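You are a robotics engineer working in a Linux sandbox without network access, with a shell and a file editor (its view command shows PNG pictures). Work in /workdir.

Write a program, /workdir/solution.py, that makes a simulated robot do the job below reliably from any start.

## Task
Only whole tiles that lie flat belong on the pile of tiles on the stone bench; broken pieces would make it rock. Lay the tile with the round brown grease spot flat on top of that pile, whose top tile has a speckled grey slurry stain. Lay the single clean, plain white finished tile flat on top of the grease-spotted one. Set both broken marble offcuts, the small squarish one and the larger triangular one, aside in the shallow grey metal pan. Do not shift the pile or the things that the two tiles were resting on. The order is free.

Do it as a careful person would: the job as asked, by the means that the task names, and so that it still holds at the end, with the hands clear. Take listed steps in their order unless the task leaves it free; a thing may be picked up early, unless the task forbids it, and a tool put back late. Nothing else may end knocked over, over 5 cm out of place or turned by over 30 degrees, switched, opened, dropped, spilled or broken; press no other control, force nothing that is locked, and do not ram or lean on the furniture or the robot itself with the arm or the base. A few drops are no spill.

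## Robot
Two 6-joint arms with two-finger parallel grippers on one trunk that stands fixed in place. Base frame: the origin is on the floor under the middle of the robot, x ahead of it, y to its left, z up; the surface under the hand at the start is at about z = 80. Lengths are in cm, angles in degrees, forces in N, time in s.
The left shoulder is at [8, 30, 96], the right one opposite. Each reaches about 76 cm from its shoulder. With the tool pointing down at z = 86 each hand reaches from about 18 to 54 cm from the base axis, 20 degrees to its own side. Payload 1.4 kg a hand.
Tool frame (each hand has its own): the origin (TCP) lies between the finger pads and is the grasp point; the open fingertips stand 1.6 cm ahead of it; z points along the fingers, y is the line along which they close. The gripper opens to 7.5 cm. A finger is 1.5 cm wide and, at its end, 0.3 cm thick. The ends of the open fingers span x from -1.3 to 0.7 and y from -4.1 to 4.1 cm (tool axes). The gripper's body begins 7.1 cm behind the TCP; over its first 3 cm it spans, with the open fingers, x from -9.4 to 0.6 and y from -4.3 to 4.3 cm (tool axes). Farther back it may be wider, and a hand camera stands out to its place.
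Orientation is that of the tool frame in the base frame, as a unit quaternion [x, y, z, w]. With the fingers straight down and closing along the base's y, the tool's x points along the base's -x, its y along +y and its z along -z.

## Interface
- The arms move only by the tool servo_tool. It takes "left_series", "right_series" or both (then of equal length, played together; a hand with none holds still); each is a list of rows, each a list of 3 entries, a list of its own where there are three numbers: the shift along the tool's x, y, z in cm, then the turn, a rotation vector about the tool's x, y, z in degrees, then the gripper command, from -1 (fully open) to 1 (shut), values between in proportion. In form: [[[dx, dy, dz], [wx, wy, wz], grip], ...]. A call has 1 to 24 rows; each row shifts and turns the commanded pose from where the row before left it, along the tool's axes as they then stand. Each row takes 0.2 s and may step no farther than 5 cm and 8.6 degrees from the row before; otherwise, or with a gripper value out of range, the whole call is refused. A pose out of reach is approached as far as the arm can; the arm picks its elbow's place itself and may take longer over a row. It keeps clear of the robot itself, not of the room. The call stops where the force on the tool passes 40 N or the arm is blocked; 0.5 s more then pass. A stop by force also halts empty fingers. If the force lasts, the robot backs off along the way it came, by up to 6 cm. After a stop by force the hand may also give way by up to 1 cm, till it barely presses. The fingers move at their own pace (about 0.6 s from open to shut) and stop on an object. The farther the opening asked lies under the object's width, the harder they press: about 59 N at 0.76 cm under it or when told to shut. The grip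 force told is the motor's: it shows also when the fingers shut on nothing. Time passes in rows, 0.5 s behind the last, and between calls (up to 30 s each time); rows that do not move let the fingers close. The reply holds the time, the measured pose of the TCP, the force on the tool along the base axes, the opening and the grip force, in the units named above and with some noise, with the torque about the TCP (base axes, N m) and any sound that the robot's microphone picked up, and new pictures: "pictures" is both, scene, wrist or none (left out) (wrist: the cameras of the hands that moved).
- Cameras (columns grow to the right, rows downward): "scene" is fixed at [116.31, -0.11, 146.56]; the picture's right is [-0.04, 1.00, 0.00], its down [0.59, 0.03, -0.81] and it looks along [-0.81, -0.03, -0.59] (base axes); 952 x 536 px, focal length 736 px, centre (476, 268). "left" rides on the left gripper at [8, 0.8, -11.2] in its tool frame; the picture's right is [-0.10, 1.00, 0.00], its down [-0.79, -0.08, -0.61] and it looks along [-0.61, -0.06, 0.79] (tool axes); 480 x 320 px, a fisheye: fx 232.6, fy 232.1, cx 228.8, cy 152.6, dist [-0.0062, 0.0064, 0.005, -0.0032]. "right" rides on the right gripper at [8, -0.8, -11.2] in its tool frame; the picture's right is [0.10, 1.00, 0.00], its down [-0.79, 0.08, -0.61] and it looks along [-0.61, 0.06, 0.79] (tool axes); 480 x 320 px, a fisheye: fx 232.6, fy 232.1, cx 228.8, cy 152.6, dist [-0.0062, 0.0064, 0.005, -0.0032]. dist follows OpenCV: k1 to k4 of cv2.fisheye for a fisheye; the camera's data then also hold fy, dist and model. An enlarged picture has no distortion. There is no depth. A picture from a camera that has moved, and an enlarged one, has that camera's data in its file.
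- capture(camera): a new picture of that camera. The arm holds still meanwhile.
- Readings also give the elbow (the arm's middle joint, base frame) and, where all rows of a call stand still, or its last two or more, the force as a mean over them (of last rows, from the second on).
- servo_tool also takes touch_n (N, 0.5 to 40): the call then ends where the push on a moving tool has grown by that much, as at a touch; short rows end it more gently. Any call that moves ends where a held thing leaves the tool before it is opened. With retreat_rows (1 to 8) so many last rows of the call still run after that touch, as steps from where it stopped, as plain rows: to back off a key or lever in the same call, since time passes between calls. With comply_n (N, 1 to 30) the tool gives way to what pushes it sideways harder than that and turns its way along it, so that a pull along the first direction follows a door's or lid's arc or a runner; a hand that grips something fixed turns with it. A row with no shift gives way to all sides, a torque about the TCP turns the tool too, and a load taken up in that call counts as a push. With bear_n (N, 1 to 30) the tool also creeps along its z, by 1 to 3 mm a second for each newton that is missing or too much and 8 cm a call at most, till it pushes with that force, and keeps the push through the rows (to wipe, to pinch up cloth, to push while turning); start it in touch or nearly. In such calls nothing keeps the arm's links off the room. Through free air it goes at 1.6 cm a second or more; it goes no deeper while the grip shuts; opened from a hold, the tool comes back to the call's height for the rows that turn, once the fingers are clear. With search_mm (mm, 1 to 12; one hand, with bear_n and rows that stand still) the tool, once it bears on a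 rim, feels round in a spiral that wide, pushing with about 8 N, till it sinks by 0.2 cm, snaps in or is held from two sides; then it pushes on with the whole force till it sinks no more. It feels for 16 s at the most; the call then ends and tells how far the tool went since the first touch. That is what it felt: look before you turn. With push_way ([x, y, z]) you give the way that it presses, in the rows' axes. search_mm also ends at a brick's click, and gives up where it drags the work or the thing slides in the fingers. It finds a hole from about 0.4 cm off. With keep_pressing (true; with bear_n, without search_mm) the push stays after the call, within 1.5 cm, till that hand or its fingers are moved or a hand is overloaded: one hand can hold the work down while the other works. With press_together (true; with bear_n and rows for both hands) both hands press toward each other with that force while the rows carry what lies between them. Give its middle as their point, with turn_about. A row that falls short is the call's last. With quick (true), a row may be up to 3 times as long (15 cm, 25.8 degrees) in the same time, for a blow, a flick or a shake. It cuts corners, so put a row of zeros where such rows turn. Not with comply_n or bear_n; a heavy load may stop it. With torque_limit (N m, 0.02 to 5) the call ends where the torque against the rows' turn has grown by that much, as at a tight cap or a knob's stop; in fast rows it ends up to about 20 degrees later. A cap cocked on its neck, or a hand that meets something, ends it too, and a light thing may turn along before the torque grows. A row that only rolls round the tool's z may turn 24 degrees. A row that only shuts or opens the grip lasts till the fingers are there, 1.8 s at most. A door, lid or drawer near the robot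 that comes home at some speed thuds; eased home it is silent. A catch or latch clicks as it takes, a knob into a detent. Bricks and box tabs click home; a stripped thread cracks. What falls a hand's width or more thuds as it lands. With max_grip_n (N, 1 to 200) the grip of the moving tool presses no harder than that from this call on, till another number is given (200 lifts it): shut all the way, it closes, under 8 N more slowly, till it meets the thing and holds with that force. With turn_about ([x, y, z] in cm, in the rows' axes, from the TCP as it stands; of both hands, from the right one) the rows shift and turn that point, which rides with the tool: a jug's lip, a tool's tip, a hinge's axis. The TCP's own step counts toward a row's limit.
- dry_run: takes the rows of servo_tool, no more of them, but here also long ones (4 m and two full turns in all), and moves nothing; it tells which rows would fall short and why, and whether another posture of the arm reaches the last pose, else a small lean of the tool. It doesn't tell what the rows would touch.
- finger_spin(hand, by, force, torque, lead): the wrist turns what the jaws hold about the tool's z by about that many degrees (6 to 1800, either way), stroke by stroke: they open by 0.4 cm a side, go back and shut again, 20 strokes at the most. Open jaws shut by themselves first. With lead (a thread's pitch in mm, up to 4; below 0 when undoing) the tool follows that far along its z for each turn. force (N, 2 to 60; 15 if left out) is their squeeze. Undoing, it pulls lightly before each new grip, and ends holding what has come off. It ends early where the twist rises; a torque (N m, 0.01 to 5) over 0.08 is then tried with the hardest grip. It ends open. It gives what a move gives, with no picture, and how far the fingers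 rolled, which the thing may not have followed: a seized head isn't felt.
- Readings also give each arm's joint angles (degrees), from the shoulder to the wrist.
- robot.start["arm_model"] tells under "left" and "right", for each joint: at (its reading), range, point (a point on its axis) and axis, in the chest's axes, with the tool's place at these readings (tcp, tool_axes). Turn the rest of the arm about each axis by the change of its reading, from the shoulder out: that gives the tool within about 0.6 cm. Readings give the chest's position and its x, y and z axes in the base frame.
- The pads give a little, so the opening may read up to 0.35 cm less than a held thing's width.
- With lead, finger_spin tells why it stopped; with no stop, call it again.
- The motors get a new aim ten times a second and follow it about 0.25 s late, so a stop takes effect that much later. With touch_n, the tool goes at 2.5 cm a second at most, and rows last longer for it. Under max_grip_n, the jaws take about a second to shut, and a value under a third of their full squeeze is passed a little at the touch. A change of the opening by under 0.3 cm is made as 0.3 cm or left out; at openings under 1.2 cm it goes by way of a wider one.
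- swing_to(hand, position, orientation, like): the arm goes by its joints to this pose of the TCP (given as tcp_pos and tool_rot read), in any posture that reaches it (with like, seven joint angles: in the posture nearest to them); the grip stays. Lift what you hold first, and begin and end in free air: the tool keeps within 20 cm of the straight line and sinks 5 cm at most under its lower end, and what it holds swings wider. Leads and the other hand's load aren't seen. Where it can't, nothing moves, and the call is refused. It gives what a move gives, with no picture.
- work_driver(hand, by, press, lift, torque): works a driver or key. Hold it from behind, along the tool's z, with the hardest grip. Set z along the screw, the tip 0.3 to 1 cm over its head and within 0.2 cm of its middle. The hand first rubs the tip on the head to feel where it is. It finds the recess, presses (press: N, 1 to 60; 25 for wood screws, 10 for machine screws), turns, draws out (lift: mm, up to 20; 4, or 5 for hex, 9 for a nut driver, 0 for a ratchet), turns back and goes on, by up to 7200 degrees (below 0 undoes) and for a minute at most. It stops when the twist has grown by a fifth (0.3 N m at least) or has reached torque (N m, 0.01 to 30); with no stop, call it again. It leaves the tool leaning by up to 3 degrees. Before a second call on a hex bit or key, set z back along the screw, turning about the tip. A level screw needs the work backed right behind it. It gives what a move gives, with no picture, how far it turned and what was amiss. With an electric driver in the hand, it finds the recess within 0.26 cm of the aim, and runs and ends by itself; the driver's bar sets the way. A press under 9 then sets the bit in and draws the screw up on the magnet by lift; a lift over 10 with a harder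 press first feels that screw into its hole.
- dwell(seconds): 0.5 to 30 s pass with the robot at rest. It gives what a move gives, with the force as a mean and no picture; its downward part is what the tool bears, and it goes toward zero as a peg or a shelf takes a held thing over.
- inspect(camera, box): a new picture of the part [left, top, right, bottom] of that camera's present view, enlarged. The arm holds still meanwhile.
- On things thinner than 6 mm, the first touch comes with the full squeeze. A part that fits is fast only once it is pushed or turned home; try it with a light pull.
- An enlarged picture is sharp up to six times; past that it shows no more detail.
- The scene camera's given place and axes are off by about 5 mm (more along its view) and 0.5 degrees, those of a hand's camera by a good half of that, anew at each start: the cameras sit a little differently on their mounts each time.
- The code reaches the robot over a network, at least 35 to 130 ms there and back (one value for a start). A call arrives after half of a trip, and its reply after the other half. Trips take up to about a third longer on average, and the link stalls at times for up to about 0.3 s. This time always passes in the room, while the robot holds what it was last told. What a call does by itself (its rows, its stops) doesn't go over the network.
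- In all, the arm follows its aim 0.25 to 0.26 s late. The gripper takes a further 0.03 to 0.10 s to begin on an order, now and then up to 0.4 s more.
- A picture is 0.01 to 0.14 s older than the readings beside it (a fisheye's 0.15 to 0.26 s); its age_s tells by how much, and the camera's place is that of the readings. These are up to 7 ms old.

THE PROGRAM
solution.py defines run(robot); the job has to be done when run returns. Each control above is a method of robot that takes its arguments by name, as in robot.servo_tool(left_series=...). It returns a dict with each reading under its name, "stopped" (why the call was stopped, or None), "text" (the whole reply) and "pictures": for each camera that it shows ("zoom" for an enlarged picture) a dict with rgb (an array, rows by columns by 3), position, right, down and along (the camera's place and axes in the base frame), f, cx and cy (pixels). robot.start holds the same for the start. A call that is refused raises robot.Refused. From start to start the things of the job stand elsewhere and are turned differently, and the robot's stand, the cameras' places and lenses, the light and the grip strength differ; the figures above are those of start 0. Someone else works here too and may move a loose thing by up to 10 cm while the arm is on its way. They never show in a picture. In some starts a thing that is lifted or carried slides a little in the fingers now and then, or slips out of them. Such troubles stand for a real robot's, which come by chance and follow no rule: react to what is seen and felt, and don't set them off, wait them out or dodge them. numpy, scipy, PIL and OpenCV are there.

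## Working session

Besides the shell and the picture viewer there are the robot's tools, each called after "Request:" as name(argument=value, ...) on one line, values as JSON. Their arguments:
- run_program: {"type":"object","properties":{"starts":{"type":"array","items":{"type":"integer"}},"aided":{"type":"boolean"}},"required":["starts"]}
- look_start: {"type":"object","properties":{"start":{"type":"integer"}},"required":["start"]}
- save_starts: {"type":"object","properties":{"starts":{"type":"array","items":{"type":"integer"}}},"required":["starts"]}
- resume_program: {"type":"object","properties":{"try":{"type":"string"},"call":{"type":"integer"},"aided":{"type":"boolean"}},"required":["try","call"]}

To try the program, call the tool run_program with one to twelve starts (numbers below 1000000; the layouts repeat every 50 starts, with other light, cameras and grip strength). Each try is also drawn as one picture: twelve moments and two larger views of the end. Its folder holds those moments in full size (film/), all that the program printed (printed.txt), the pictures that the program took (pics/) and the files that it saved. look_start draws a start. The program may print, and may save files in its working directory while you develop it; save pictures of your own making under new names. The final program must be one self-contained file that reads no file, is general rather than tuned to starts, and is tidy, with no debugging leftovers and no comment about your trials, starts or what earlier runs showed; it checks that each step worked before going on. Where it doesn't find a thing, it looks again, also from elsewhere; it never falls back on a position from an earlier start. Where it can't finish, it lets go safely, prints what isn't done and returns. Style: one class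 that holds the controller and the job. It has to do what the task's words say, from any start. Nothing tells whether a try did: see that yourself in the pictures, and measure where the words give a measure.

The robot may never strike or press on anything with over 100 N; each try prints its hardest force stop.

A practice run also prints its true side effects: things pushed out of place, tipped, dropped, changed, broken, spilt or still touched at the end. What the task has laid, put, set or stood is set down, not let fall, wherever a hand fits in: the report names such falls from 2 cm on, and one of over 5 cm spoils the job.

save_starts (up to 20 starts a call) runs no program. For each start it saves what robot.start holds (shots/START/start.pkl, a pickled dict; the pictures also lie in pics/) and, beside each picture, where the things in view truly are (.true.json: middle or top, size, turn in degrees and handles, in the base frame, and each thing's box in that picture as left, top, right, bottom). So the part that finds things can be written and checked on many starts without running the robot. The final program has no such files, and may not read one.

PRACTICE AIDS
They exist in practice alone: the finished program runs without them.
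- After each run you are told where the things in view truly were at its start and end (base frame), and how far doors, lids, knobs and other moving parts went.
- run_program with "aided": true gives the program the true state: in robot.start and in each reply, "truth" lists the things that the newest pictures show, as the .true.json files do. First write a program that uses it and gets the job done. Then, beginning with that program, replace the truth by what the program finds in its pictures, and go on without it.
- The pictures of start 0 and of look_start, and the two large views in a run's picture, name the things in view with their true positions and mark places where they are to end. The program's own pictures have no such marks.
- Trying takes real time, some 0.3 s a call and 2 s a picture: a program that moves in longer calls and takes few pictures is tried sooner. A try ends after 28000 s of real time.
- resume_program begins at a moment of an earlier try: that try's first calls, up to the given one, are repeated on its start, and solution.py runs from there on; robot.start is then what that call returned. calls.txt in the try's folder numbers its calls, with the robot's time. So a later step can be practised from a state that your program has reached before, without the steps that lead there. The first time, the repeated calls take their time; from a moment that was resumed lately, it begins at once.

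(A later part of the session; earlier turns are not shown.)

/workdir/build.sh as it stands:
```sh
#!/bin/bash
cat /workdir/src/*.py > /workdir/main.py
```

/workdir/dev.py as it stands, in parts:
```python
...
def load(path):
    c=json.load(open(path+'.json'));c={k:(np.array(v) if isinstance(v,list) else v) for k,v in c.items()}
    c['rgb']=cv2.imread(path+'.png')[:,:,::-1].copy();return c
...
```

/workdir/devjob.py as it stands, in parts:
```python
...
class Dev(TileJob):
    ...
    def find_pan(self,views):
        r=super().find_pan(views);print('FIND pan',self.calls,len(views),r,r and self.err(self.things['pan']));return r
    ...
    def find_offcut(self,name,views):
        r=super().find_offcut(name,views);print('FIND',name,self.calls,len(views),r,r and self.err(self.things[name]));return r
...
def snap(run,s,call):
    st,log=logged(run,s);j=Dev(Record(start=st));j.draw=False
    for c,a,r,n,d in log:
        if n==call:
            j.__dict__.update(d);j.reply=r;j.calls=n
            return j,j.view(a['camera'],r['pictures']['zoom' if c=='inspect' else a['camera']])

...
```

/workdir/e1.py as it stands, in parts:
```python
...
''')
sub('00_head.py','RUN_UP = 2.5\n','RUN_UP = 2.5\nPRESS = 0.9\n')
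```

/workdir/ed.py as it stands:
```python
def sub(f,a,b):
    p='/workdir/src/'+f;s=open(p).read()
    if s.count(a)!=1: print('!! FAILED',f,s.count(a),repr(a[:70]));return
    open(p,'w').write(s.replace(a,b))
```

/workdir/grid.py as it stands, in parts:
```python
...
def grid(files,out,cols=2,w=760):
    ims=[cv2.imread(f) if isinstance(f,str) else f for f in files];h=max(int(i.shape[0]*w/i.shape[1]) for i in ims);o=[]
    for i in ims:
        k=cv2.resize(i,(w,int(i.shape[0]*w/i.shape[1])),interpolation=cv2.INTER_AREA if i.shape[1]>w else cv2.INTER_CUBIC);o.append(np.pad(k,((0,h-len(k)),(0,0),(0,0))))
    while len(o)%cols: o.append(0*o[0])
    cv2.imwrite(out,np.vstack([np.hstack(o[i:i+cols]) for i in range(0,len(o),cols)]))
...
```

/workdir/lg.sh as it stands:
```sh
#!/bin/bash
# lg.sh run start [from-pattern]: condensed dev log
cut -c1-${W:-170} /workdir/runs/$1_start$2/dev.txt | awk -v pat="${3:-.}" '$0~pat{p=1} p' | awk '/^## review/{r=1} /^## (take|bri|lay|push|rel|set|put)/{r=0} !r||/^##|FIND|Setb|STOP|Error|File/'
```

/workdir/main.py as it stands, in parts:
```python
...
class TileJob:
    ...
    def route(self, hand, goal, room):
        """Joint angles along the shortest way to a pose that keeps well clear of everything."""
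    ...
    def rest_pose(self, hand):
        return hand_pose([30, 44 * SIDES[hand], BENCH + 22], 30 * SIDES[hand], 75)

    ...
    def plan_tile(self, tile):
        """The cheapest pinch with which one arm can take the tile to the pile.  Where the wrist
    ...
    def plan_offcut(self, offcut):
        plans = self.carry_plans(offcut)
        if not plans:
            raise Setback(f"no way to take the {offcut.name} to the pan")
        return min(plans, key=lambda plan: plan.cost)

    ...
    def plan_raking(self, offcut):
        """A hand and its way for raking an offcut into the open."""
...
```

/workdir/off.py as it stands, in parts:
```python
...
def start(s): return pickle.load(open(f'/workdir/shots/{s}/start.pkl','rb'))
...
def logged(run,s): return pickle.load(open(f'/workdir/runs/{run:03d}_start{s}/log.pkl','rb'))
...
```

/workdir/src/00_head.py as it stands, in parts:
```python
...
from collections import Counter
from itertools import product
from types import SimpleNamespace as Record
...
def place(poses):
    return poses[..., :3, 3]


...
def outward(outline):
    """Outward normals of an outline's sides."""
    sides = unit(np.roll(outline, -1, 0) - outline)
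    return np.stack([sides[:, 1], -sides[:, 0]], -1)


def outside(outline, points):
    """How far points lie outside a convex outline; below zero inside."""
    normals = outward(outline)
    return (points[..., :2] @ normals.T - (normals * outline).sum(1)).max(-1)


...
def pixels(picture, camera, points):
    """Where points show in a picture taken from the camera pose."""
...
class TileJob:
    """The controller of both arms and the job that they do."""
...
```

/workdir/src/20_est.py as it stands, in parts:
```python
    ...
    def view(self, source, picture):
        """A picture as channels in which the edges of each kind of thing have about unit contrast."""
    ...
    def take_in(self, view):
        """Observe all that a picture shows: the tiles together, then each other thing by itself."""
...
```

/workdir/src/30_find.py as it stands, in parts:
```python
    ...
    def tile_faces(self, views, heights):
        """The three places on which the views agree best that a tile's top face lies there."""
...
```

```bash
cd /workdir; cat > m1.py <<'E'
from devjob import *
import tracemalloc,resource
print('rss after import',resource.getrusage(0).ru_maxrss/1024)
j,v=snap(30,33,[l[3] for l in logged(30,33)[1]][14])
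print('rss after load',resource.getrusage(0).ru_maxrss/1024, list(j.things))
tracemalloc.start()
def m(name,f):
    tracemalloc.reset_peak();t=time.process_time()
    try: f()
    except Setback as e: print(e)
    print(name,'peak MB %.0f'%(tracemalloc.get_traced_memory()[1]/1e6),'%.1fs'%(time.process_time()-t))
for n in TILES: m(n,lambda:j.plan_tile(j.things[n]))
for n in OFFCUTS:
    m(n,lambda:j.plan_offcut(j.things[n]))
    m('rake',lambda:j.plan_raking(j.things[n]))
m('faces',lambda:j.tile_faces([v,v],np.arange(BENCH + 1, BENCH + 19, 1.5)))
m('pan',lambda:j.find_pan([v]))
m('offc',lambda:j.find_offcut('small offcut',[v]))
m('take_in',lambda:j.take_in(v))
m('route',lambda:j.route('left',j.rest_pose('left'),3))
print('rss',resource.getrusage(0).ru_maxrss/1024)
E
timeout 500 python m1.py; ls runs/030_start107/pics | sed -n 1,200p | grep png | tr '\n' ' ' | cut -c1-1500
```

```text
rss after import 78.50390625
rss after load 158.9765625 ['grease-spotted tile support', 'grease-spotted tile', 'finished tile support', 'finished tile', 'pile', 'pan', 'triangular offcut', 'small offcut']
grease-spotted tile peak MB 71 9.1s
finished tile peak MB 311 12.2s
triangular offcut peak MB 34 0.9s
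rake peak MB 255 1.2s
small offcut peak MB 35 6.3s
rake peak MB 128 1.2s
faces peak MB 87 6.8s
FIND pan 37 1 False False
pan peak MB 93 0.6s
FIND small offcut 37 1 False False
offc peak MB 146 1.6s
 obs 37 r d0.2 grea 0.85 [-0.1  -0.18 -0.81]/-0.2 | pile 1.00 [-0.02 -0.08 -0.88]/-0.1
 obs 37 r d0.1 rack 1.00 [-0.23 -0.58 -0.4 ]/0.5
 obs 37 r d0.2 tria 1.00 [-1.38 -0.73 -0.05]/-0.2
take_in peak MB 6 0.3s
route peak MB 1 0.1s
rss 473.75390625
000_left.png 000_right.png 000_scene.png 008_left.png 012_left.png 015_left.png 019_left.png 022_right.png 026_right.png 029_right.png 033_right.png 034_scene.png 035_zoom.png 037_zoom.png 038_zoom.png 039_zoom.png 041_zoom.png 045_right.png 048_right.png 053_right.png 057_right.png 069_right.png 073_right.png 074_right.png 077_left.png 081_left.png 084_left.png 088_left.png 089_scene.png 104_right.png 110_left.png 114_left.png 118_left.png 124_left.png 136_left.png 142_left.png 145_left.png 148_left.png 152_left.png 155_right.png 158_right.png 162_right.png 165_right.png 166_scene.png 170_left.png 173_left.png 176_left.png 179_left.png 185_right.png 188_right.png 191_right.png 195_right.png 198_scene.png 202_right.png 205_right.png 212_right.png 224_zoom.png 225_right.png 229_zoom.png 230_right.png 233_zoom.png 234_right.png 254_zoom.png 257_right.png 261_right.png 270_zoom.png 276_left.png 280_left.png 286_left.png 298_zoom.png 299_left.png 302_zoom.png 303_left.png 306_zoom.png 307_left.png 326_zoom.png 330_left.png 333_left.png 341_zoom.png 345_left.png 348_left.png 351_left.png 355_left.png 358_right.png 361_right.png 364_right.png 367_right.png 368_scene.png 371_left.png 374_left.png 377_left.png 381_left.png 386_right.png 389_right.png 392_right.png 395_right.png 398_scene.png 402_left.png 405_left.png 408_left.png 
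```

```bash
cd /workdir; cat grid.py; P=runs/030_start107/pics; python grid.py 3 640 $P/136_left.png $P/142_left.png $P/145_left.png $P/155_right.png $P/158_right.png $P/166_scene.png; python - <<'E'
from devjob import *
st,log=logged(30,107)
print(log[-1][4]['T']['small offcut'])
E
```

```text
import cv2,sys,numpy as np
def grid(files,out,cols=2,w=760):
    ims=[cv2.imread(f) if isinstance(f,str) else f for f in files];h=max(int(i.shape[0]*w/i.shape[1]) for i in ims);o=[]
    for i in ims:
        k=cv2.resize(i,(w,int(i.shape[0]*w/i.shape[1])),interpolation=cv2.INTER_AREA if i.shape[1]>w else cv2.INTER_CUBIC);o.append(np.pad(k,((0,h-len(k)),(0,0),(0,0))))
    while len(o)%cols: o.append(0*o[0])
    cv2.imwrite(out,np.vstack([np.hstack(o[i:i+cols]) for i in range(0,len(o),cols)]))
if __name__=='__main__': grid(sys.argv[3:],'/workdir/v/a.png',int(sys.argv[1]),int(sys.argv[2]))
{'name': 'marble offcut', 'centre': [39.1, -3.4, 81.4], 'size': [4.0, 2.9, 1.0], 'yaw': 147.0, 'tilt': 90, 'foot_top_z': [80.0, 82.9]}
```

View /workdir/v/a.png

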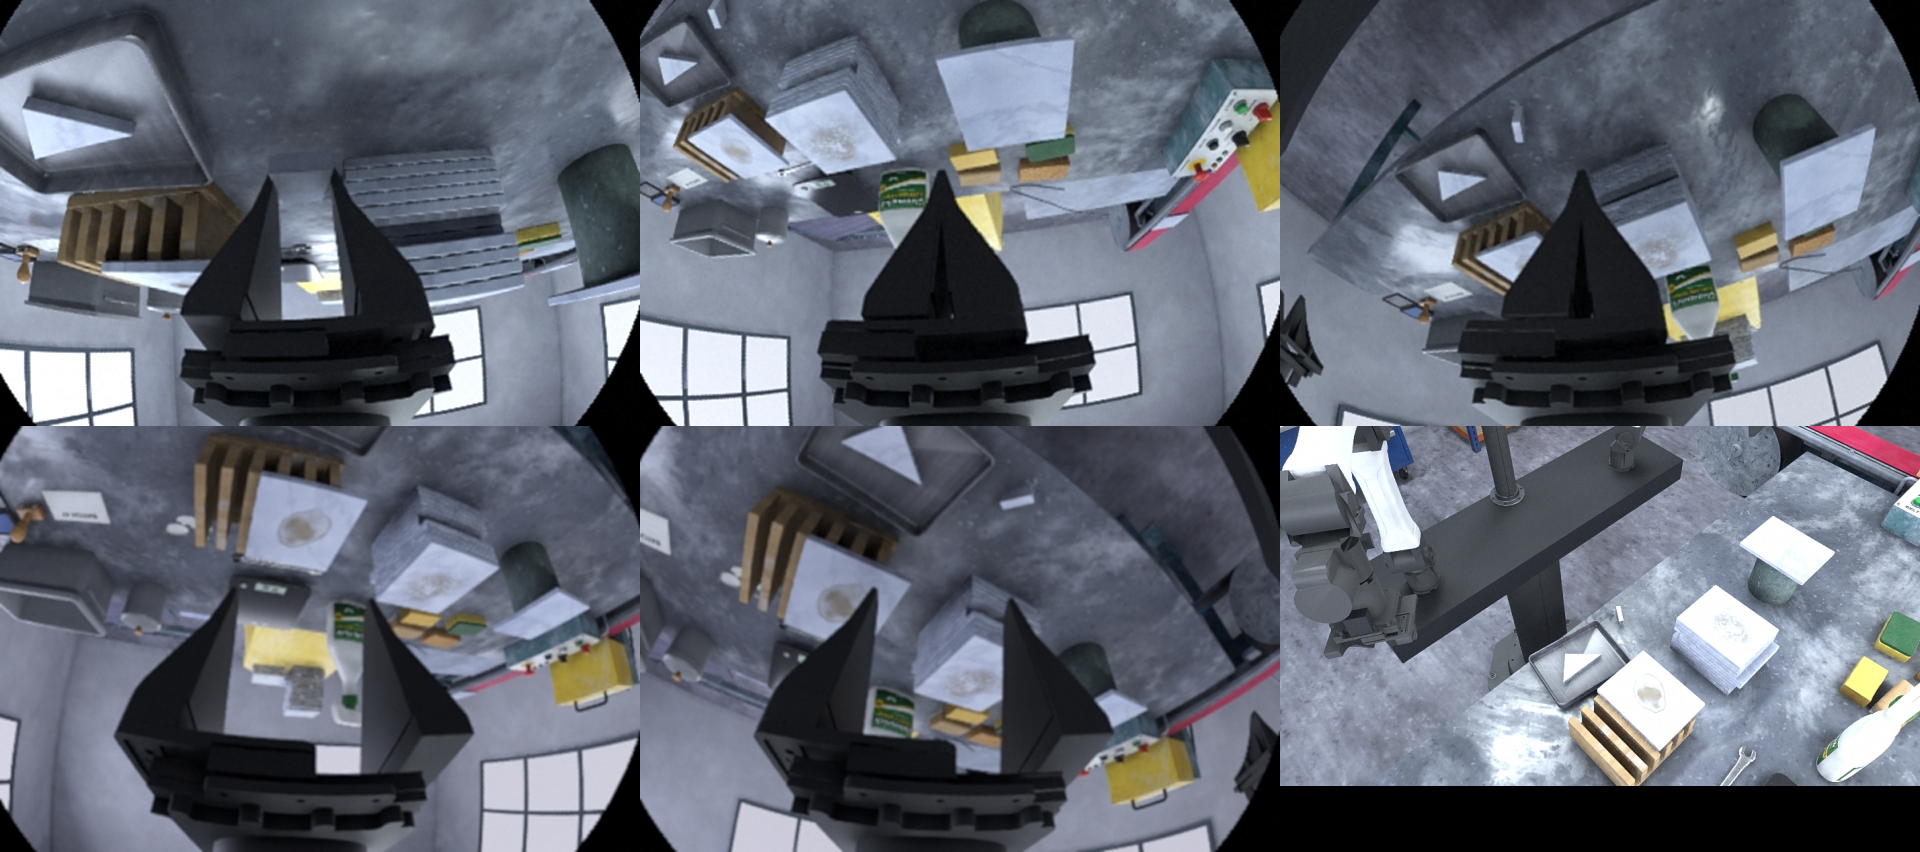

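```bash
cd /workdir; for s in 37 105 34; do echo "=== $s"; grep -E "^##|STOP|Setback|FIND (small|tri|grea|fini)|^ grip|^ bear" runs/030_start$s/dev.txt | cut -c1-130 | grep -B5 -A4 STOP; done
```

```text
=== 37
## rake_offcut 244 t=332 ['triangular offcut']
FIND triangular offcut 276 1 True [ 0.3 -0.9  0. ]/1.0
## take_offcut 276 t=382 ['triangular offcut']
 grip right call 294 4.889999999506061 -> 4.9 1.1 moved [-0.23  0.03 -0.02  0.01  0.67  0.27] F [0.6, 0.3, 2.0]
 grip right call 295 0.0 -> 4.79 47.1 moved [-0.01  0.03 -0.01 -0.01 -0.01 -0.08] F [-2.4, 0.5, 1.9]
   STOPPED 297 stopped in row 1 (right hand): the held thing left the tool; the commanded pose is now the measured one
Setback: the right hand was stopped: stopped in row 1 (right hand): the held thing left the tool; the commanded pose is now the me
## review 298 t=408 []
## bring 325 t=438 ['triangular offcut']
## take_offcut 325 t=438 ['triangular offcut']
 grip right call 342 4.889999999506061 -> 4.9 2.2 moved [-0.27  0.07 -0.04  0.08  0.57  0.11] F [-1.7, 0.1, 3.2]
 grip right call 343 0.0 -> 4.79 48.3 moved [-0.01 -0.06 -0.    0.   -0.   -0.  ] F [2.4, -1.0, 3.6]
   STOPPED 347 stopped in row 4 (right hand): the held thing left the tool; the commanded pose is now the measured one
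Setback: the right hand was stopped: stopped in row 4 (right hand): the held thing left the tool; the commanded pose is now the me
## review 348 t=467 []
FIND triangular offcut 375 9 True [ 0.5 -0.4  0. ]/-2.0
## bring 375 t=496 ['triangular offcut']
## take_offcut 375 t=496 ['triangular offcut']
 grip right call 395 4.889999999506061 -> 4.9 1.8 moved [-0.35  0.   -0.06 -0.22  0.69  0.29] F [2.6, -0.2, 3.9]
 grip right call 396 0.0 -> 4.79 48.6 moved [-0.01 -0.02  0.    0.02  0.02  0.07] F [2.6, 0.4, 3.4]
   STOPPED 397 stopped in row 5 (right hand): the held thing left the tool; the commanded pose is now the measured one
Setback: the right hand was stopped: stopped in row 5 (right hand): the held thing left the tool; the commanded pose is now the me
## review 398 t=529 []
## bring 425 t=557 ['triangular offcut']
## take_offcut 425 t=557 ['triangular offcut']
=== 105
 grip right call 147 3.187975707547833 -> 3.18 0.0 moved [ 0.04  0.04  0.16  0.   -0.11 -0.12] F [-1.3, -3.8, -0.3]
 grip right call 149 4.5 -> 4.48 0.1 moved [-0.05  0.05  0.04 -0.06 -0.06  0.05] F [0.4, 1.3, -0.3]
## push_tile 156 t=216 ['grease-spotted tile']
## bring 174 t=240 ['finished tile']
## take_tile 174 t=240 ['finished tile']
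   STOPPED 193 stopped in row 2 (left hand): the held thing left the tool; the commanded pose is now the measured one
 grip left call 193 1.1 -> 1.14 0.5 moved [-0.14 -0.06 -0.59 -0.21  0.91 -0.13] F [0.9, 0.4, 3.1]
 grip left call 194 0.0 -> 0.98 56.0 moved [ 0.09 -0.02  0.56 -0.5  -1.37 -0.02] F [0.5, -0.3, -1.9]
 bear left call 195 1.0 moved [ 0.07  0.04 -0.12  0.15  0.1   0.01] F [-2.0, 0.1, -2.9] 56.4
## lay_tile 195 t=278 ['finished tile']
--
## push_tile 226 t=307 ['finished tile']
## bring 241 t=324 ['triangular offcut']
## take_offcut 241 t=324 ['triangular offcut']
 grip right call 264 4.889999999506061 -> 4.91 1.2 moved [-0.01  0.05 -0.02  0.21  0.07  0.06] F [-0.4, -0.1, 3.0]
 grip right call 265 0.0 -> 4.8 55.7 moved [-0.   -0.04  0.   -0.06 -0.17 -0.  ] F [-1.7, 0.5, 1.8]
   STOPPED 266 stopped in row 4 (right hand): the held thing left the tool; the commanded pose is now the measured one
Setback: the right hand was stopped: stopped in row 4 (right hand): the held thing left the tool; the commanded pose is now the me
## review 267 t=352 []
## bring 291 t=376 ['triangular offcut']
## take_offcut 291 t=376 ['triangular offcut']
=== 34
 grip right call 158 3.187975707547833 -> 3.18 0.0 moved [ 0.08 -0.05 -0.07 -0.11 -0.   -0.11] F [-0.1, -0.7, -0.4]
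 grip right call 160 4.5 -> 4.48 0.1 moved [-0.    0.02 -0.   -0.11  0.12 -0.  ] F [-1.4, -1.1, 0.8]
## push_tile 167 t=226 ['grease-spotted tile']
## bring 181 t=242 ['finished tile']
## take_tile 181 t=242 ['finished tile']
   STOPPED 201 stopped in row 2 (left hand): the held thing left the tool; the commanded pose is now the measured one
 grip left call 201 1.1 -> 1.04 15.6 moved [ 0.03 -0.02 -0.38 -0.1   0.51 -0.05] F [-2.3, 0.4, 0.9]
 grip left call 202 0.0 -> 0.98 52.9 moved [ 0.   -0.07  0.2  -0.29 -0.6   0.02] F [-0.5, -0.1, 0.4]
 bear left call 203 1.0 moved [ 0.09  0.06  0.07  0.07 -0.08  0.04] F [-2.7, 1.0, -2.3] 52.9
## lay_tile 203 t=284 ['finished tile']
```

```bash
cd /workdir; ./lg.sh 030 37 "## take_offcut 276" | grep -E "^##|STOP|reach|grip|tria|Setb" | cut -c1-170 | sed -n 1,85p; ls runs/030_start37 | grep -E "o0(28|29|33|34|38|39|43|44|45)" | tr '\n' ' '
```

```text
## take_offcut 276 t=382 ['triangular offcut']
 reach right call 278 [ 43.18 -34.1   91.25] miss [ 0.03 -0.01 -0.   -0.03 -0.13 -0.33] F [-2.9, 0.0, 0.1] w 7.49
 obs 279 r d0.0 tria 1.00 [ 0.31 -0.63  0.02]/-0.3
 reach right call 281 [ 43.19 -34.76  86.15] miss [-0.04  0.01 -0.08  0.1   0.54 -0.41] F [-2.2, 0.6, 0.9] w 7.49
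 obs 282 r d0.1 tria 1.00 [ 0.31 -0.67 -0.  ]/-0.4
 reach right call 283 [ 43.19 -34.8   84.12] miss [ 0.03  0.06  0.06  0.08 -0.3  -0.18] F [-2.1, 0.2, 1.6] w 7.49
 obs 284 r d0.0 tria 1.00 [ 0.3  -0.68 -0.02]/-0.4
 reach right call 286 [ 43.18 -34.81  82.11] miss [ 0.08 -0.01  0.07 -0.3  -0.12 -0.11] F [-1.1, 0.9, -1.4] w 7.49
 obs 287 r d0.1 tria 1.00 [ 0.28 -0.69 -0.04]/-0.4
 reach right call 289 [ 43.15 -34.82  82.09] miss [ 0.06  0.09  0.04  0.08 -0.05  0.1 ] F [-3.7, 0.0, -1.4] w 7.49
 reach right call 290 [ 43.15 -34.82  81.54] miss [ 0.1  -0.13  0.25 -0.07 -0.38 -0.03] F [-5.4, 1.2, 2.4] w 7.49
 grip right call 294 4.889999999506061 -> 4.9 1.1 moved [-0.23  0.03 -0.02  0.01  0.67  0.27] F [0.6, 0.3, 2.0]
 grip right call 295 0.0 -> 4.79 47.1 moved [-0.01  0.03 -0.01 -0.01 -0.01 -0.08] F [-2.4, 0.5, 1.9]
   STOPPED 297 stopped in row 1 (right hand): the held thing left the tool; the commanded pose is now the measured one
Setback: the right hand was stopped: stopped in row 1 (right hand): the held thing left the tool; the commanded pose is now the measured one
## review 298 t=408 []
## bring 325 t=438 ['triangular offcut']
## take_offcut 325 t=438 ['triangular offcut']
 reach right call 327 [ 43.04 -33.99  91.08] miss [ 0.01  0.02 -0.05 -0.14  0.01  0.13] F [6.9, -0.9, 0.2] w 7.45
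 obs 328 r d0.1 tria 1.00 [ 0.35 -0.69 -0.15]/-0.1
 reach right call 330 [ 43.03 -34.94  85.98] miss [ 0.12 -0.02 -0.05 -0.15 -0.01 -0.31] F [-4.0, 1.0, -1.2] w 7.45
 obs 331 r d0.1 tria 1.00 [ 0.35 -0.7  -0.15]/-0.2
 reach right call 332 [ 43.03 -34.94  83.98] miss [-0.02 -0.06  0.09  0.04  0.1   0.32] F [2.0, 0.5, 2.6] w 7.45
 obs 333 r d0.1 tria 1.00 [ 0.34 -0.7  -0.15]/-0.2
 reach right call 334 [ 43.03 -34.95  81.98] miss [ 0.    0.01 -0.01 -0.09  0.23  0.12] F [-1.1, -0.1, 1.2] w 7.45
 obs 335 r d0.0 tria 1.00 [ 0.34 -0.71 -0.15]/-0.2
 reach right call 337 [ 43.02 -34.95  81.97] miss [-0.04  0.01  0.   -0.03  0.24  0.09] F [-2.4, -0.1, -1.9] w 7.45
 reach right call 338 [ 43.02 -34.95  81.42] miss [ 0.1  -0.03  0.32  0.05 -0.34 -0.19] F [-0.3, 0.2, 3.5] w 7.45
 grip right call 342 4.889999999506061 -> 4.9 2.2 moved [-0.27  0.07 -0.04  0.08  0.57  0.11] F [-1.7, 0.1, 3.2]
 grip right call 343 0.0 -> 4.79 48.3 moved [-0.01 -0.06 -0.    0.   -0.   -0.  ] F [2.4, -1.0, 3.6]
 reach right call 345 [ 42.85 -34.97  85.85] miss [ 0.07  0.07  0.09 -0.08  0.09  0.24] F [-2.3, 0.6, -3.1] w 4.79
 obs 346 r d0.0 tria 1.00 [ 0.39 -0.72 -0.18]/-0.6 tilt 1.3/0
   STOPPED 347 stopped in row 4 (right hand): the held thing left the tool; the commanded pose is now the measured one
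Setback: the right hand was stopped: stopped in row 4 (right hand): the held thing left the tool; the commanded pose is now the measured one
## review 348 t=467 []
FIND triangular offcut 375 9 True [ 0.5 -0.4  0. ]/-2.0
## bring 375 t=496 ['triangular offcut']
## take_offcut 375 t=496 ['triangular offcut']
 reach right call 377 [ 43.6  -29.28  91.03] miss [ 0.02 -0.01  0.08  0.06 -0.07 -0.05] F [-2.2, -1.5, -0.3] w 7.49
 obs 378 r d0.0 tria 1.00 [ 0.27 -0.39  0.  ]/-0.5
 reach right call 379 [ 43.57 -31.17  86.16] miss [ 0.06  0.09  0.02  0.09  0.11 -0.19] F [4.1, 1.9, 1.0] w 7.49
 obs 380 r d0.1 tria 1.00 [ 0.27 -0.48 -0.02]/-0.5
 reach right call 383 [ 43.57 -31.25  84.14] miss [-0.02  0.02 -0.11 -0.25 -0.19 -0.14] F [2.4, 0.0, -0.9] w 7.49
 obs 384 r d0.1 tria 1.00 [ 0.28 -0.47 -0.04]/-0.5
 reach right call 387 [ 43.58 -31.25  82.11] miss [ 0.06 -0.04  0.06  0.12  0.02  0.14] F [3.8, 0.7, -0.7] w 7.49
 obs 388 r d0.1 tria 0.89 [ 0.29 -0.49 -0.07]/-0.5
 reach right call 390 [ 43.59 -31.26  82.09] miss [-0.03 -0.08  0.12 -0.04  0.29 -0.43] F [-4.0, -0.5, -1.7] w 7.49
 reach right call 391 [ 43.59 -31.26  81.54] miss [ 0.17  0.06  0.27  0.16 -0.21  0.32] F [-1.4, 0.4, 3.6] w 7.49
 grip right call 395 4.889999999506061 -> 4.9 1.8 moved [-0.35  0.   -0.06 -0.22  0.69  0.29] F [2.6, -0.2, 3.9]
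 grip right call 396 0.0 -> 4.79 48.6 moved [-0.01 -0.02  0.    0.02  0.02  0.07] F [2.6, 0.4, 3.4]
   STOPPED 397 stopped in row 5 (right hand): the held thing left the tool; the commanded pose is now the measured one
Setback: the right hand was stopped: stopped in row 5 (right hand): the held thing left the tool; the commanded pose is now the measured one
## review 398 t=529 []
## bring 425 t=557 ['triangular offcut']
## take_offcut 425 t=557 ['triangular offcut']
 reach right call 427 [ 43.34 -28.42  90.45] miss [-0.05  0.03 -0.17 -0.22  0.1  -0.09] F [-4.1, -1.8, -0.9] w 7.49
 obs 428 r d0.1 tria 1.00 [ 0.38 -0.51 -0.15]/0.0
 reach right call 430 [ 43.79 -31.3   86.01] miss [ 0.14  0.    0.18  0.09 -0.23 -0.21] F [-1.4, 0.9, 0.0] w 7.49
 obs 431 r d0.1 tria 1.00 [ 0.38 -0.51 -0.14]/0.0
 reach right call 434 [ 43.79 -31.31  84.01] miss [ 0.28 -0.07  0.18  0.23 -0.42  0.05] F [8.0, 1.2, -2.0] w 7.49
 obs 435 r d0.1 tria 1.00 [ 0.39 -0.51 -0.15]/0.0
 reach right call 439 [ 43.79 -31.31  82.01] miss [-0.17 -0.07 -0.06  0.01  0.33 -0.11] F [4.5, 1.0, -1.5] w 7.49
 obs 440 r d0.1 tria 0.89 [ 0.38 -0.51 -0.15]/-0.0
 reach right call 442 [ 43.79 -31.31  82.01] miss [-0.   -0.05 -0.11 -0.04 -0.08 -0.07] F [4.9, 1.2, -0.5] w 7.49
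 reach right call 443 [ 43.79 -31.31  81.46] miss [-0.08  0.09  0.23  0.01  0.05  0.16] F [-1.5, 0.2, 2.4] w 7.49
 grip right call 447 4.889999999506061 -> 4.93 0.9 moved [-0.17 -0.02 -0.01 -0.01  0.36  0.18] F [-1.1, -0.3, 2.6]
 grip right call 448 0.0 -> 4.79 50.2 moved [ 0.    0.03  0.01 -0.   -0.    0.  ] F [-1.3, -0.1, 2.7]
 reach right call 450 [ 43.53 -31.21  85.84] miss [-0.02 -0.03  0.03 -0.17  0.07 -0.34] F [-0.9, -0.4, -2.9] w 4.79
 obs 451 r d0.0 tria 0.86 [ 0.44 -0.52 -0.13]/-0.8 tilt 2.7/0
 reach right call 453 [ 41.06 -12.03  86.25] miss [-0.01  0.05  0.12 -0.04 -0.06 -0.05] F [-1.2, -1.2, -0.3] w 4.79
 obs 454 r d0.0 tria 1.00 [ 0.25  0.22 -0.17]/-0.4 tilt 1.2/3
## set_offcut_down 455 t=591 ['triangular offcut']
 reach right call 457 [ 41.08 -11.84  86.22] miss [-0.02  0.05 -0.09 -0.03 -0.02 -0.17] F [6.7, 2.9, 0.2] w 4.79
 reach right call 459 [ 41.08 -11.84  84.22] miss [ 0.01 -0.06 -0.24 -0.25  0.21  0.15] F [-4.7, -2.5, 0.0] w 4.79
 reach right call 462 [ 41.08 -11.84  82.22] miss [ 0.03  0.1   0.03  0.   -0.13  0.07] F [0.2, 0.3, 0.7] w 4.79
 grip right call 464 6.1899999999999995 -> 6.19 0.0 moved [ 0.04 -0.05  0.02  0.04 -0.02 -0.22] F [0.1, 0.2, -1.3]
 reach right call 466 [ 41.08 -11.84  86.22] miss [-0.04  0.06  0.06 -0.12 -0.01 -0.29] F [-0.8, -1.3, -2.5] w 6.19
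 reach right call 467 [ 39.69 -10.66  91.41] miss [ 0.02 -0.04 -0.02  0.23 -0.06  0.23] F [0.3, -0.2, -1.5] w 6.19
 obs 468 r d0.0 tria 1.00 [ 0.16  0.21 -0.15]/-0.5
## review 468 t=604 []
o0282_right.jpg o0284_right.jpg o0287_right.jpg o0331_right.jpg o0333_right.jpg o0335_right.jpg o0346_right.jpg o0380_right.jpg o0384_right.jpg o0388_right.jpg o0431_right.jpg o0435_right.jpg o0440_right.jpg o0451_right.jpg o0454_right.jpg 
```

```bash
cd /workdir; python - <<'E'
from devjob import *
from grid import grid
st,log=logged(30,37);ims=[]
for c,a,r,n,d in log:
    if n in(287,335,346,388,440,451):
        im=r['pictures']['right']['rgb'][40:240,110:370,::-1].copy();ims.append(im)
        print(n,d['T']['triangular offcut'],np.round(Rotation.from_quat(r['right_tool_rot']).as_matrix()[:,2],2))
grid(ims,'v/a.png',3,600)
E
```

```text
287 {'name': 'marble offcut', 'centre': [43.7, -33.9, 80.5], 'size': [9.9, 4.9, 1.0], 'yaw': 89.0, 'tilt': 0, 'foot_top_z': [80.0, 81.0]} [ 0.03 -0.18 -0.98]
335 {'name': 'marble offcut', 'centre': [43.5, -34.0, 80.5], 'size': [9.9, 4.9, 1.0], 'yaw': 90.0, 'tilt': 0, 'foot_top_z': [80.0, 81.0]} [ 0.02 -0.18 -0.98]
346 {'name': 'marble offcut', 'centre': [43.4, -34.0, 84.7], 'size': [9.9, 4.9, 1.0], 'yaw': 90.0, 'tilt': 0, 'foot_top_z': [84.2, 85.2]} [ 0.02 -0.18 -0.98]
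388 {'name': 'marble offcut', 'centre': [44.1, -30.6, 80.5], 'size': [9.9, 4.9, 1.0], 'yaw': 98.0, 'tilt': 0, 'foot_top_z': [80.0, 81.0]} [ 0.08 -0.33 -0.94]
440 {'name': 'marble offcut', 'centre': [44.2, -30.6, 80.5], 'size': [9.9, 4.9, 1.0], 'yaw': 99.0, 'tilt': 0, 'foot_top_z': [80.0, 81.0]} [ 0.08 -0.34 -0.94]
451 {'name': 'marble offcut', 'centre': [44.0, -30.7, 84.6], 'size': [9.9, 4.9, 1.0], 'yaw': 98.0, 'tilt': 0, 'foot_top_z': [84.1, 85.1]} [ 0.08 -0.34 -0.94]
```

View /workdir/v/a.png

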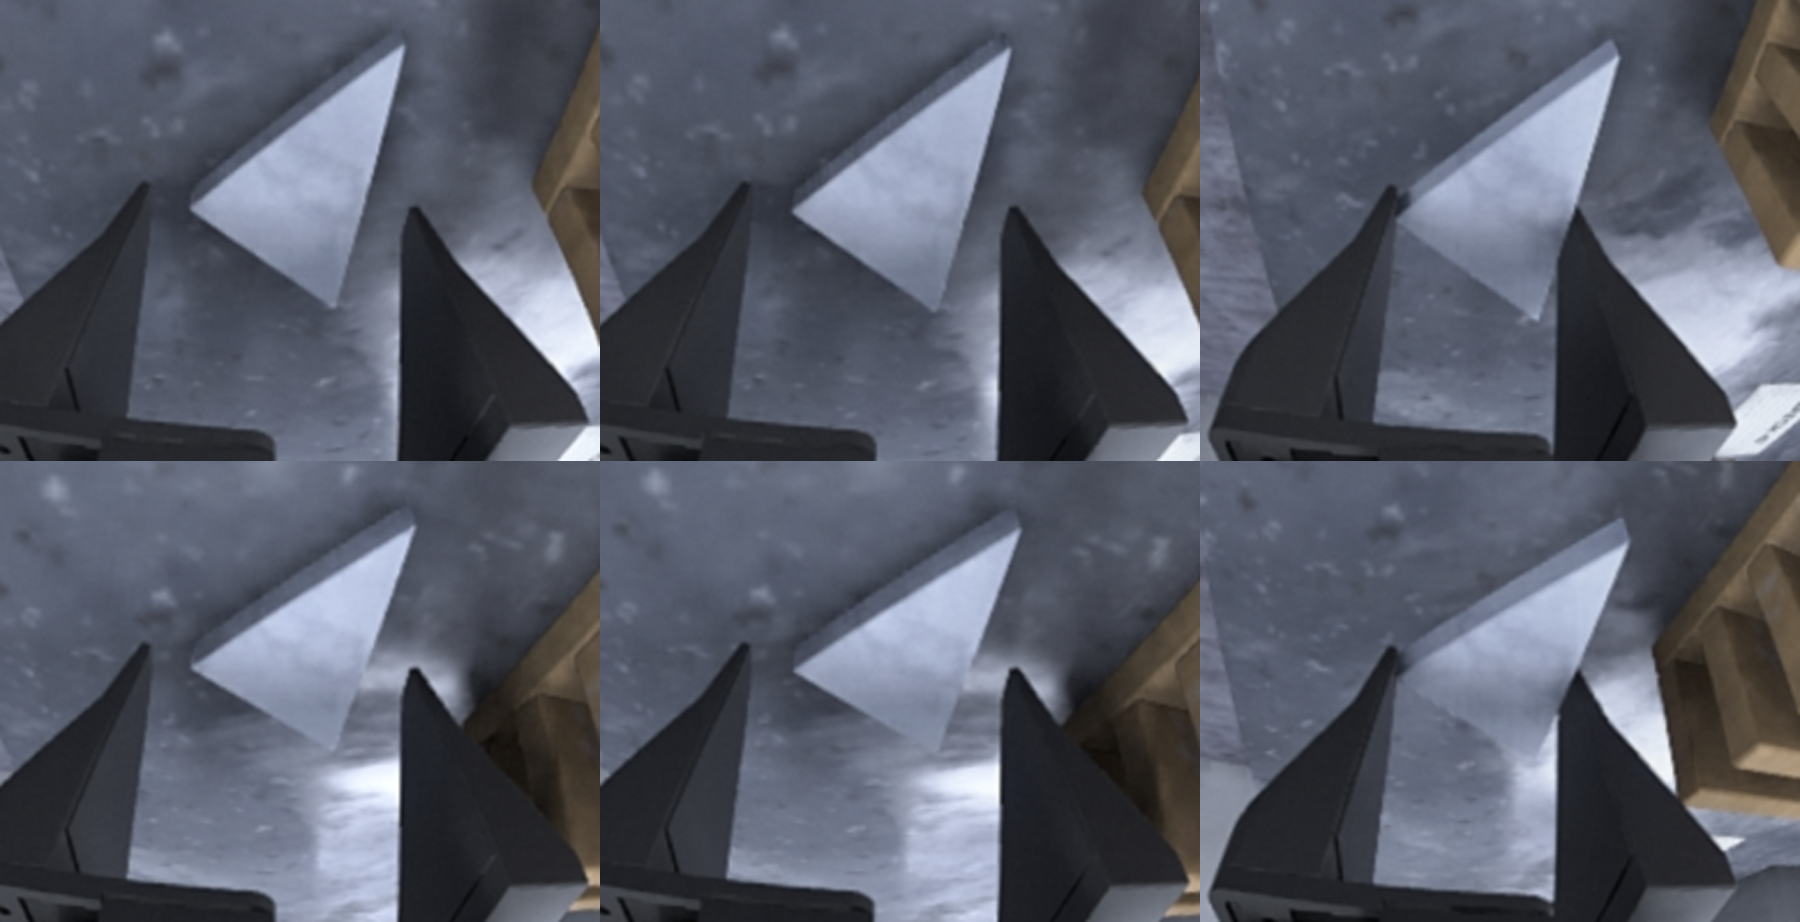

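```bash
cd /workdir; cat > drops.py <<'E'
from devjob import *
import glob
def drops(runs=('027','028')):
    for f in sorted(sum((glob.glob(f'/workdir/runs/{r}_*/drop.pkl') for r in runs),[])):
        st,out=pickle.load(open(f,'rb'))
        for name,was,vs,d,call in out:
            j=TileJob(Record(start=st));j.__dict__.update(copy.deepcopy(d));views=[]
            for src,pic,r in vs:
                j.reply={**j.reply,**r};views.append(j.view(src,pic))
            yield f.split('/')[-2],name,was,j,views
E
python - <<'E'
from drops import *
from grid import grid
ims=[]
for tag,name,was,j,views in drops():
    T=j.T[name];print(tag,name[:4],np.round(place(was),1),T['centre'],T['yaw'],T['tilt'],T['foot_top_z'],len(views),list(j.things))
    if tag in('028_start1','028_start3'):
        for v in (views[0],views[1],views[4],views[5],views[-1]):
            u=pixels(v.picture,v.camera,np.array([T['centre']]))[0].astype(int);h=100 if v.source!='scene' else 100
            im=np.pad(v.picture['rgb'],((400,400),(400,400),(0,0)));u=np.clip(u,-200,1000)
            ims.append(im[u[1]+400-h:u[1]+400+h,u[0]+400-h:u[0]+400+h,::-1].copy())
grid([i for i in ims if i.size],'v/a.png',5,340)
E
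```

```text
027_start0 grea [57.9 -8.8 94.2] [56.6, -8.4, 84.3] 91.0 40 [80.0, 88.5] 9 ['grease-spotted tile support', 'finished tile support', 'finished tile', 'pile', 'pan', 'triangular offcut', 'small offcut']
027_start0 fini [55.8 12.4 96.9] [47.3, 17.4, 81.5] -92.0 173 [80.0, 83.0] 9 ['grease-spotted tile support', 'finished tile support', 'pile', 'pan', 'triangular offcut', 'small offcut']
028_start1 grea [61.9  1.9 94.1] [61.2, 1.3, 85.7] 89.0 67 [80.0, 91.4] 9 ['grease-spotted tile support', 'finished tile support', 'finished tile', 'pile', 'pan', 'triangular offcut', 'small offcut']
028_start1 fini [61.4 21.5 95.9] [56.2, 25.6, 85.7] -97.0 115 [80.0, 91.3] 9 ['grease-spotted tile support', 'finished tile support', 'pile', 'pan', 'triangular offcut', 'small offcut']
028_start16 grea [ 62.5 -13.5  94.1] [61.1, -13.4, 84.3] 90.0 41 [80.0, 88.6] 9 ['grease-spotted tile support', 'finished tile support', 'finished tile', 'pile', 'pan', 'triangular offcut', 'small offcut']
028_start16 fini [60.8 13.7 96.3] [65.9, 12.0, 85.3] 0.0 41 [80.0, 90.7] 9 ['grease-spotted tile support', 'finished tile support', 'pile', 'pan', 'triangular offcut', 'small offcut']
028_start22 grea [61.5 -4.8 94.2] [62.1, -4.0, 85.5] 90.0 61 [80.0, 91.0] 9 ['grease-spotted tile support', 'finished tile support', 'finished tile', 'pile', 'pan', 'triangular offcut', 'small offcut']
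028_start22 fini [61.4 19.2 95.2] [58.7, 15.8, 84.4] -90.0 138 [80.0, 88.7] 9 ['grease-spotted tile support', 'finished tile support', 'pile', 'pan', 'triangular offcut', 'small offcut']
028_start3 grea [52.5 -7.6 94. ] [50.7, -7.8, 84.7] 109.0 33 [80.0, 89.5] 9 ['grease-spotted tile support', 'finished tile support', 'finished tile', 'pile', 'pan', 'triangular offcut', 'small offcut']
028_start3 fini [51.3 19.5 96.8] [58.3, 18.8, 85.2] 22.0 140 [80.0, 90.5] 9 ['grease-spotted tile support', 'finished tile support', 'pile', 'pan', 'triangular offcut', 'small offcut']
028_start30 grea [62.7 -6.4 93.7] [60.7, -4.9, 85.0] 90.0 51 [80.0, 89.9] 9 ['grease-spotted tile support', 'finished tile support', 'finished tile', 'pile', 'pan', 'triangular offcut', 'small offcut']
028_start30 fini [61.6 19.1 94.3] [47.9, 18.2, 80.5] 31.0 0 [80.0, 81.0] 9 ['grease-spotted tile support', 'finished tile support', 'pile', 'pan', 'triangular offcut', 'small offcut']
028_start33 grea [62.1 -4.4 94.5] [61.6, -2.3, 84.8] 104.0 33 [80.0, 89.6] 9 ['grease-spotted tile support', 'finished tile support', 'finished tile', 'pile', 'pan', 'triangular offcut', 'small offcut']
028_start33 fini [60.7 19.7 96. ] [53.8, 22.8, 80.5] -96.0 180 [80.0, 81.0] 9 ['grease-spotted tile support', 'finished tile support', 'pile', 'pan', 'triangular offcut', 'small offcut']
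028_start4 grea [52.8 -2.8 93.5] [52.3, -2.4, 84.7] 105.0 33 [80.0, 89.4] 9 ['grease-spotted tile support', 'finished tile support', 'finished tile', 'pile', 'pan', 'triangular offcut', 'small offcut']
028_start4 fini [51.8 25.1 95.6] [55.7, 26.1, 87.0] 33.0 66 [80.0, 94.1] 9 ['grease-spotted tile support', 'finished tile support', 'pile', 'pan', 'triangular offcut', 'small offcut']
028_start6 grea [ 57.8 -12.8  93.4] [56.6, -12.5, 84.7] 105.0 32 [80.0, 89.4] 9 ['grease-spotted tile support', 'finished tile support', 'finished tile', 'pile', 'pan', 'triangular offcut', 'small offcut']
028_start6 fini [56.4 14.  96.1] [60.8, 15.0, 86.7] 32.0 59 [80.0, 93.4] 9 ['grease-spotted tile support', 'finished tile support', 'pile', 'pan', 'triangular offcut', 'small offcut']
```

View /workdir/v/a.png

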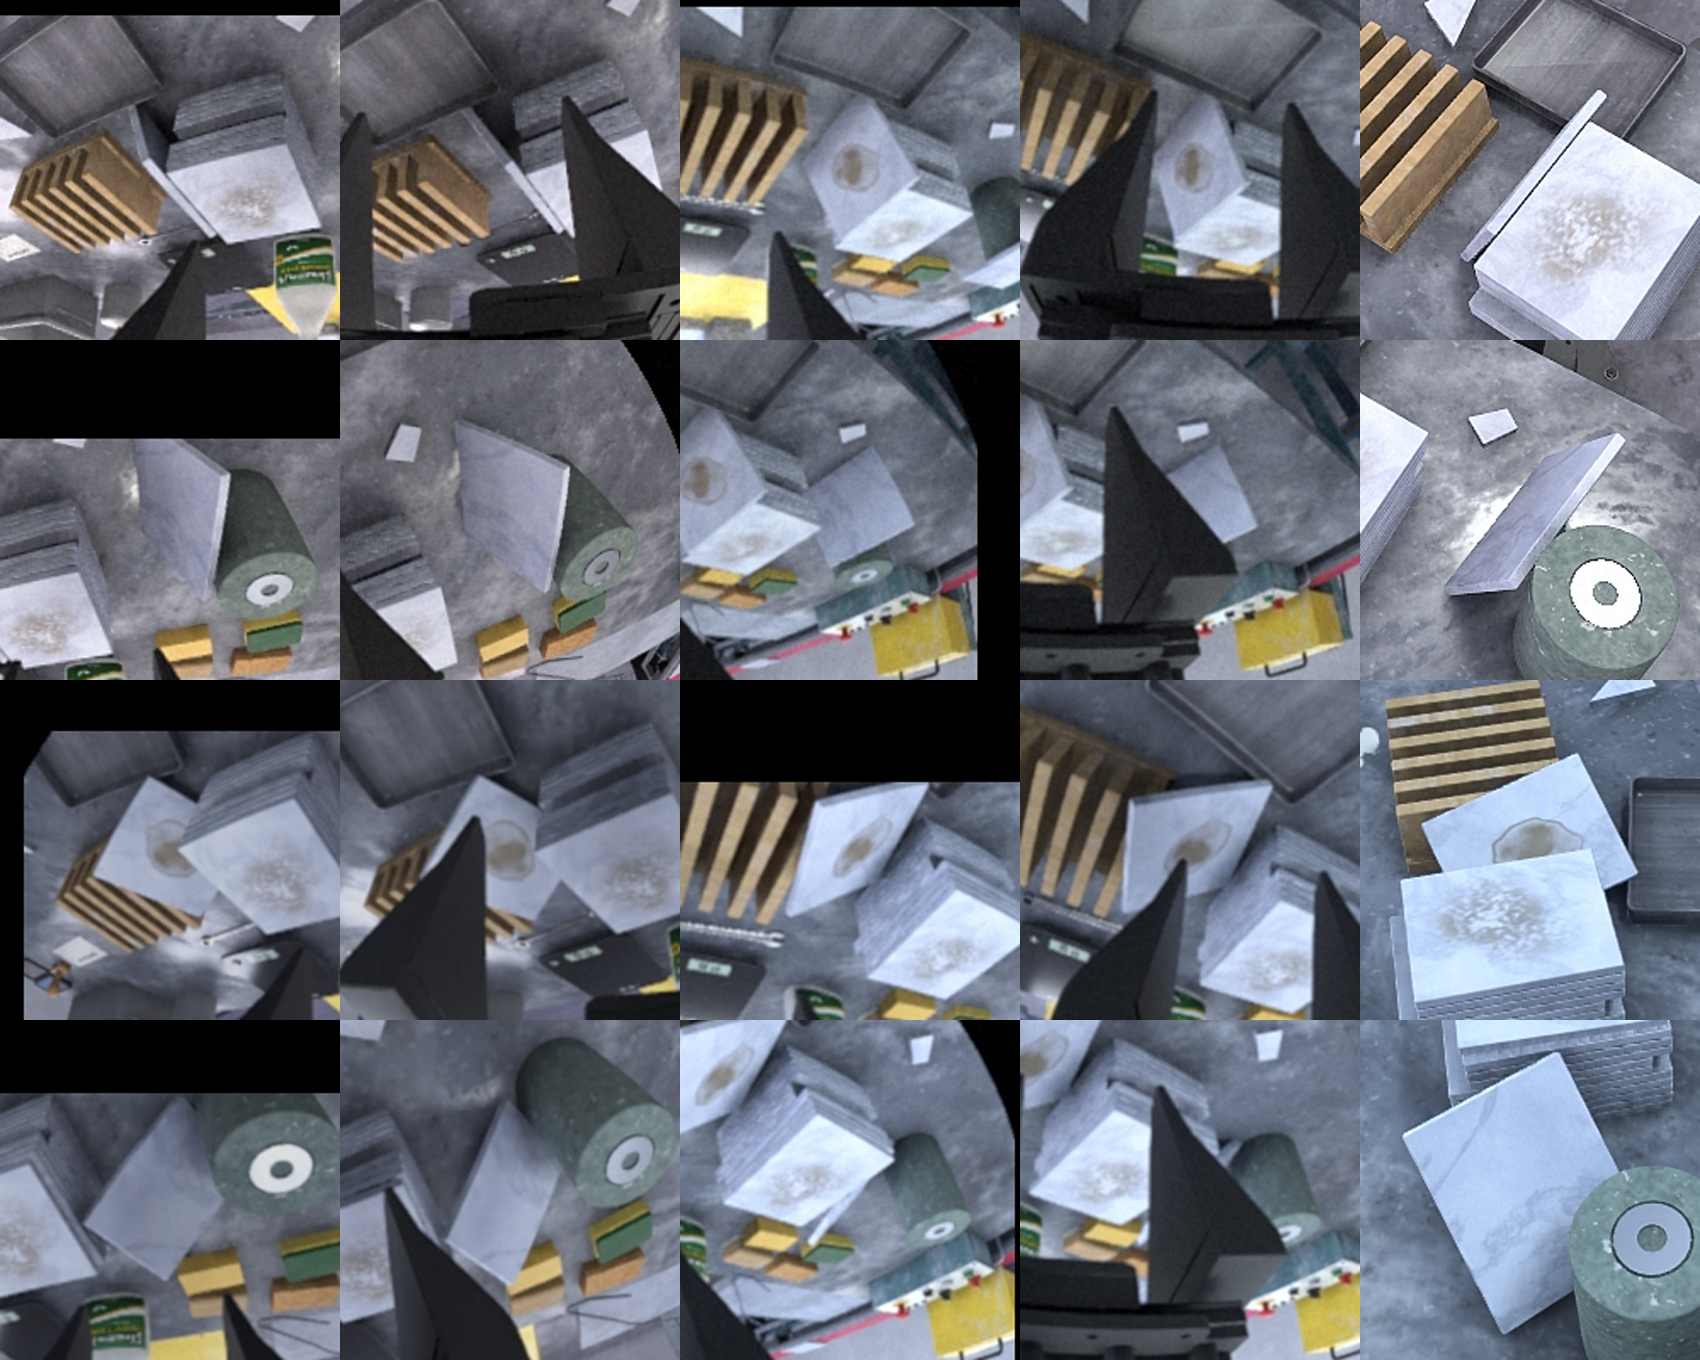

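```bash
cd /workdir; cat > ed.py.txt <<'E'
E
cat ed.py; python - <<'E'
from ed import sub
sub('00_head.py','''    normals = outward(outline)
    return (points[..., :2] @ normals.T - (normals * outline).sum(1)).max(-1)
''','''    x, y = np.moveaxis(points[..., :2], -1, 0).copy()
    return reduce(np.maximum, (normal[0] * x + normal[1] * y - normal @ corner
                               for corner, normal in zip(outline, outward(outline))))
''')
sub('00_head.py','from itertools import product','from functools import reduce\nfrom itertools import product')
E
./build.sh; rm ed.py.txt; timeout 500 python m1.py
```

```text
def sub(f,a,b):
    p='/workdir/src/'+f;s=open(p).read()
    if s.count(a)!=1: print('!! FAILED',f,s.count(a),repr(a[:70]));return
    open(p,'w').write(s.replace(a,b))
rss after import 78.84765625
rss after load 159.234375 ['grease-spotted tile support', 'grease-spotted tile', 'finished tile support', 'finished tile', 'pile', 'pan', 'triangular offcut', 'small offcut']
grease-spotted tile peak MB 65 7.4s
finished tile peak MB 65 11.0s
triangular offcut peak MB 32 0.7s
rake peak MB 103 0.7s
small offcut peak MB 35 6.8s
rake peak MB 53 0.9s
faces peak MB 87 6.2s
FIND pan 37 1 False False
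pan peak MB 93 0.6s
FIND small offcut 37 1 False False
offc peak MB 146 1.5s
 obs 37 r d0.2 grea 0.85 [-0.1  -0.18 -0.81]/-0.2 | pile 1.00 [-0.02 -0.08 -0.88]/-0.1
 obs 37 r d0.1 rack 1.00 [-0.23 -0.58 -0.4 ]/0.5
 obs 37 r d0.2 tria 1.00 [-1.38 -0.73 -0.05]/-0.2
take_in peak MB 6 0.3s
route peak MB 0 0.1s
rss 290.375
```

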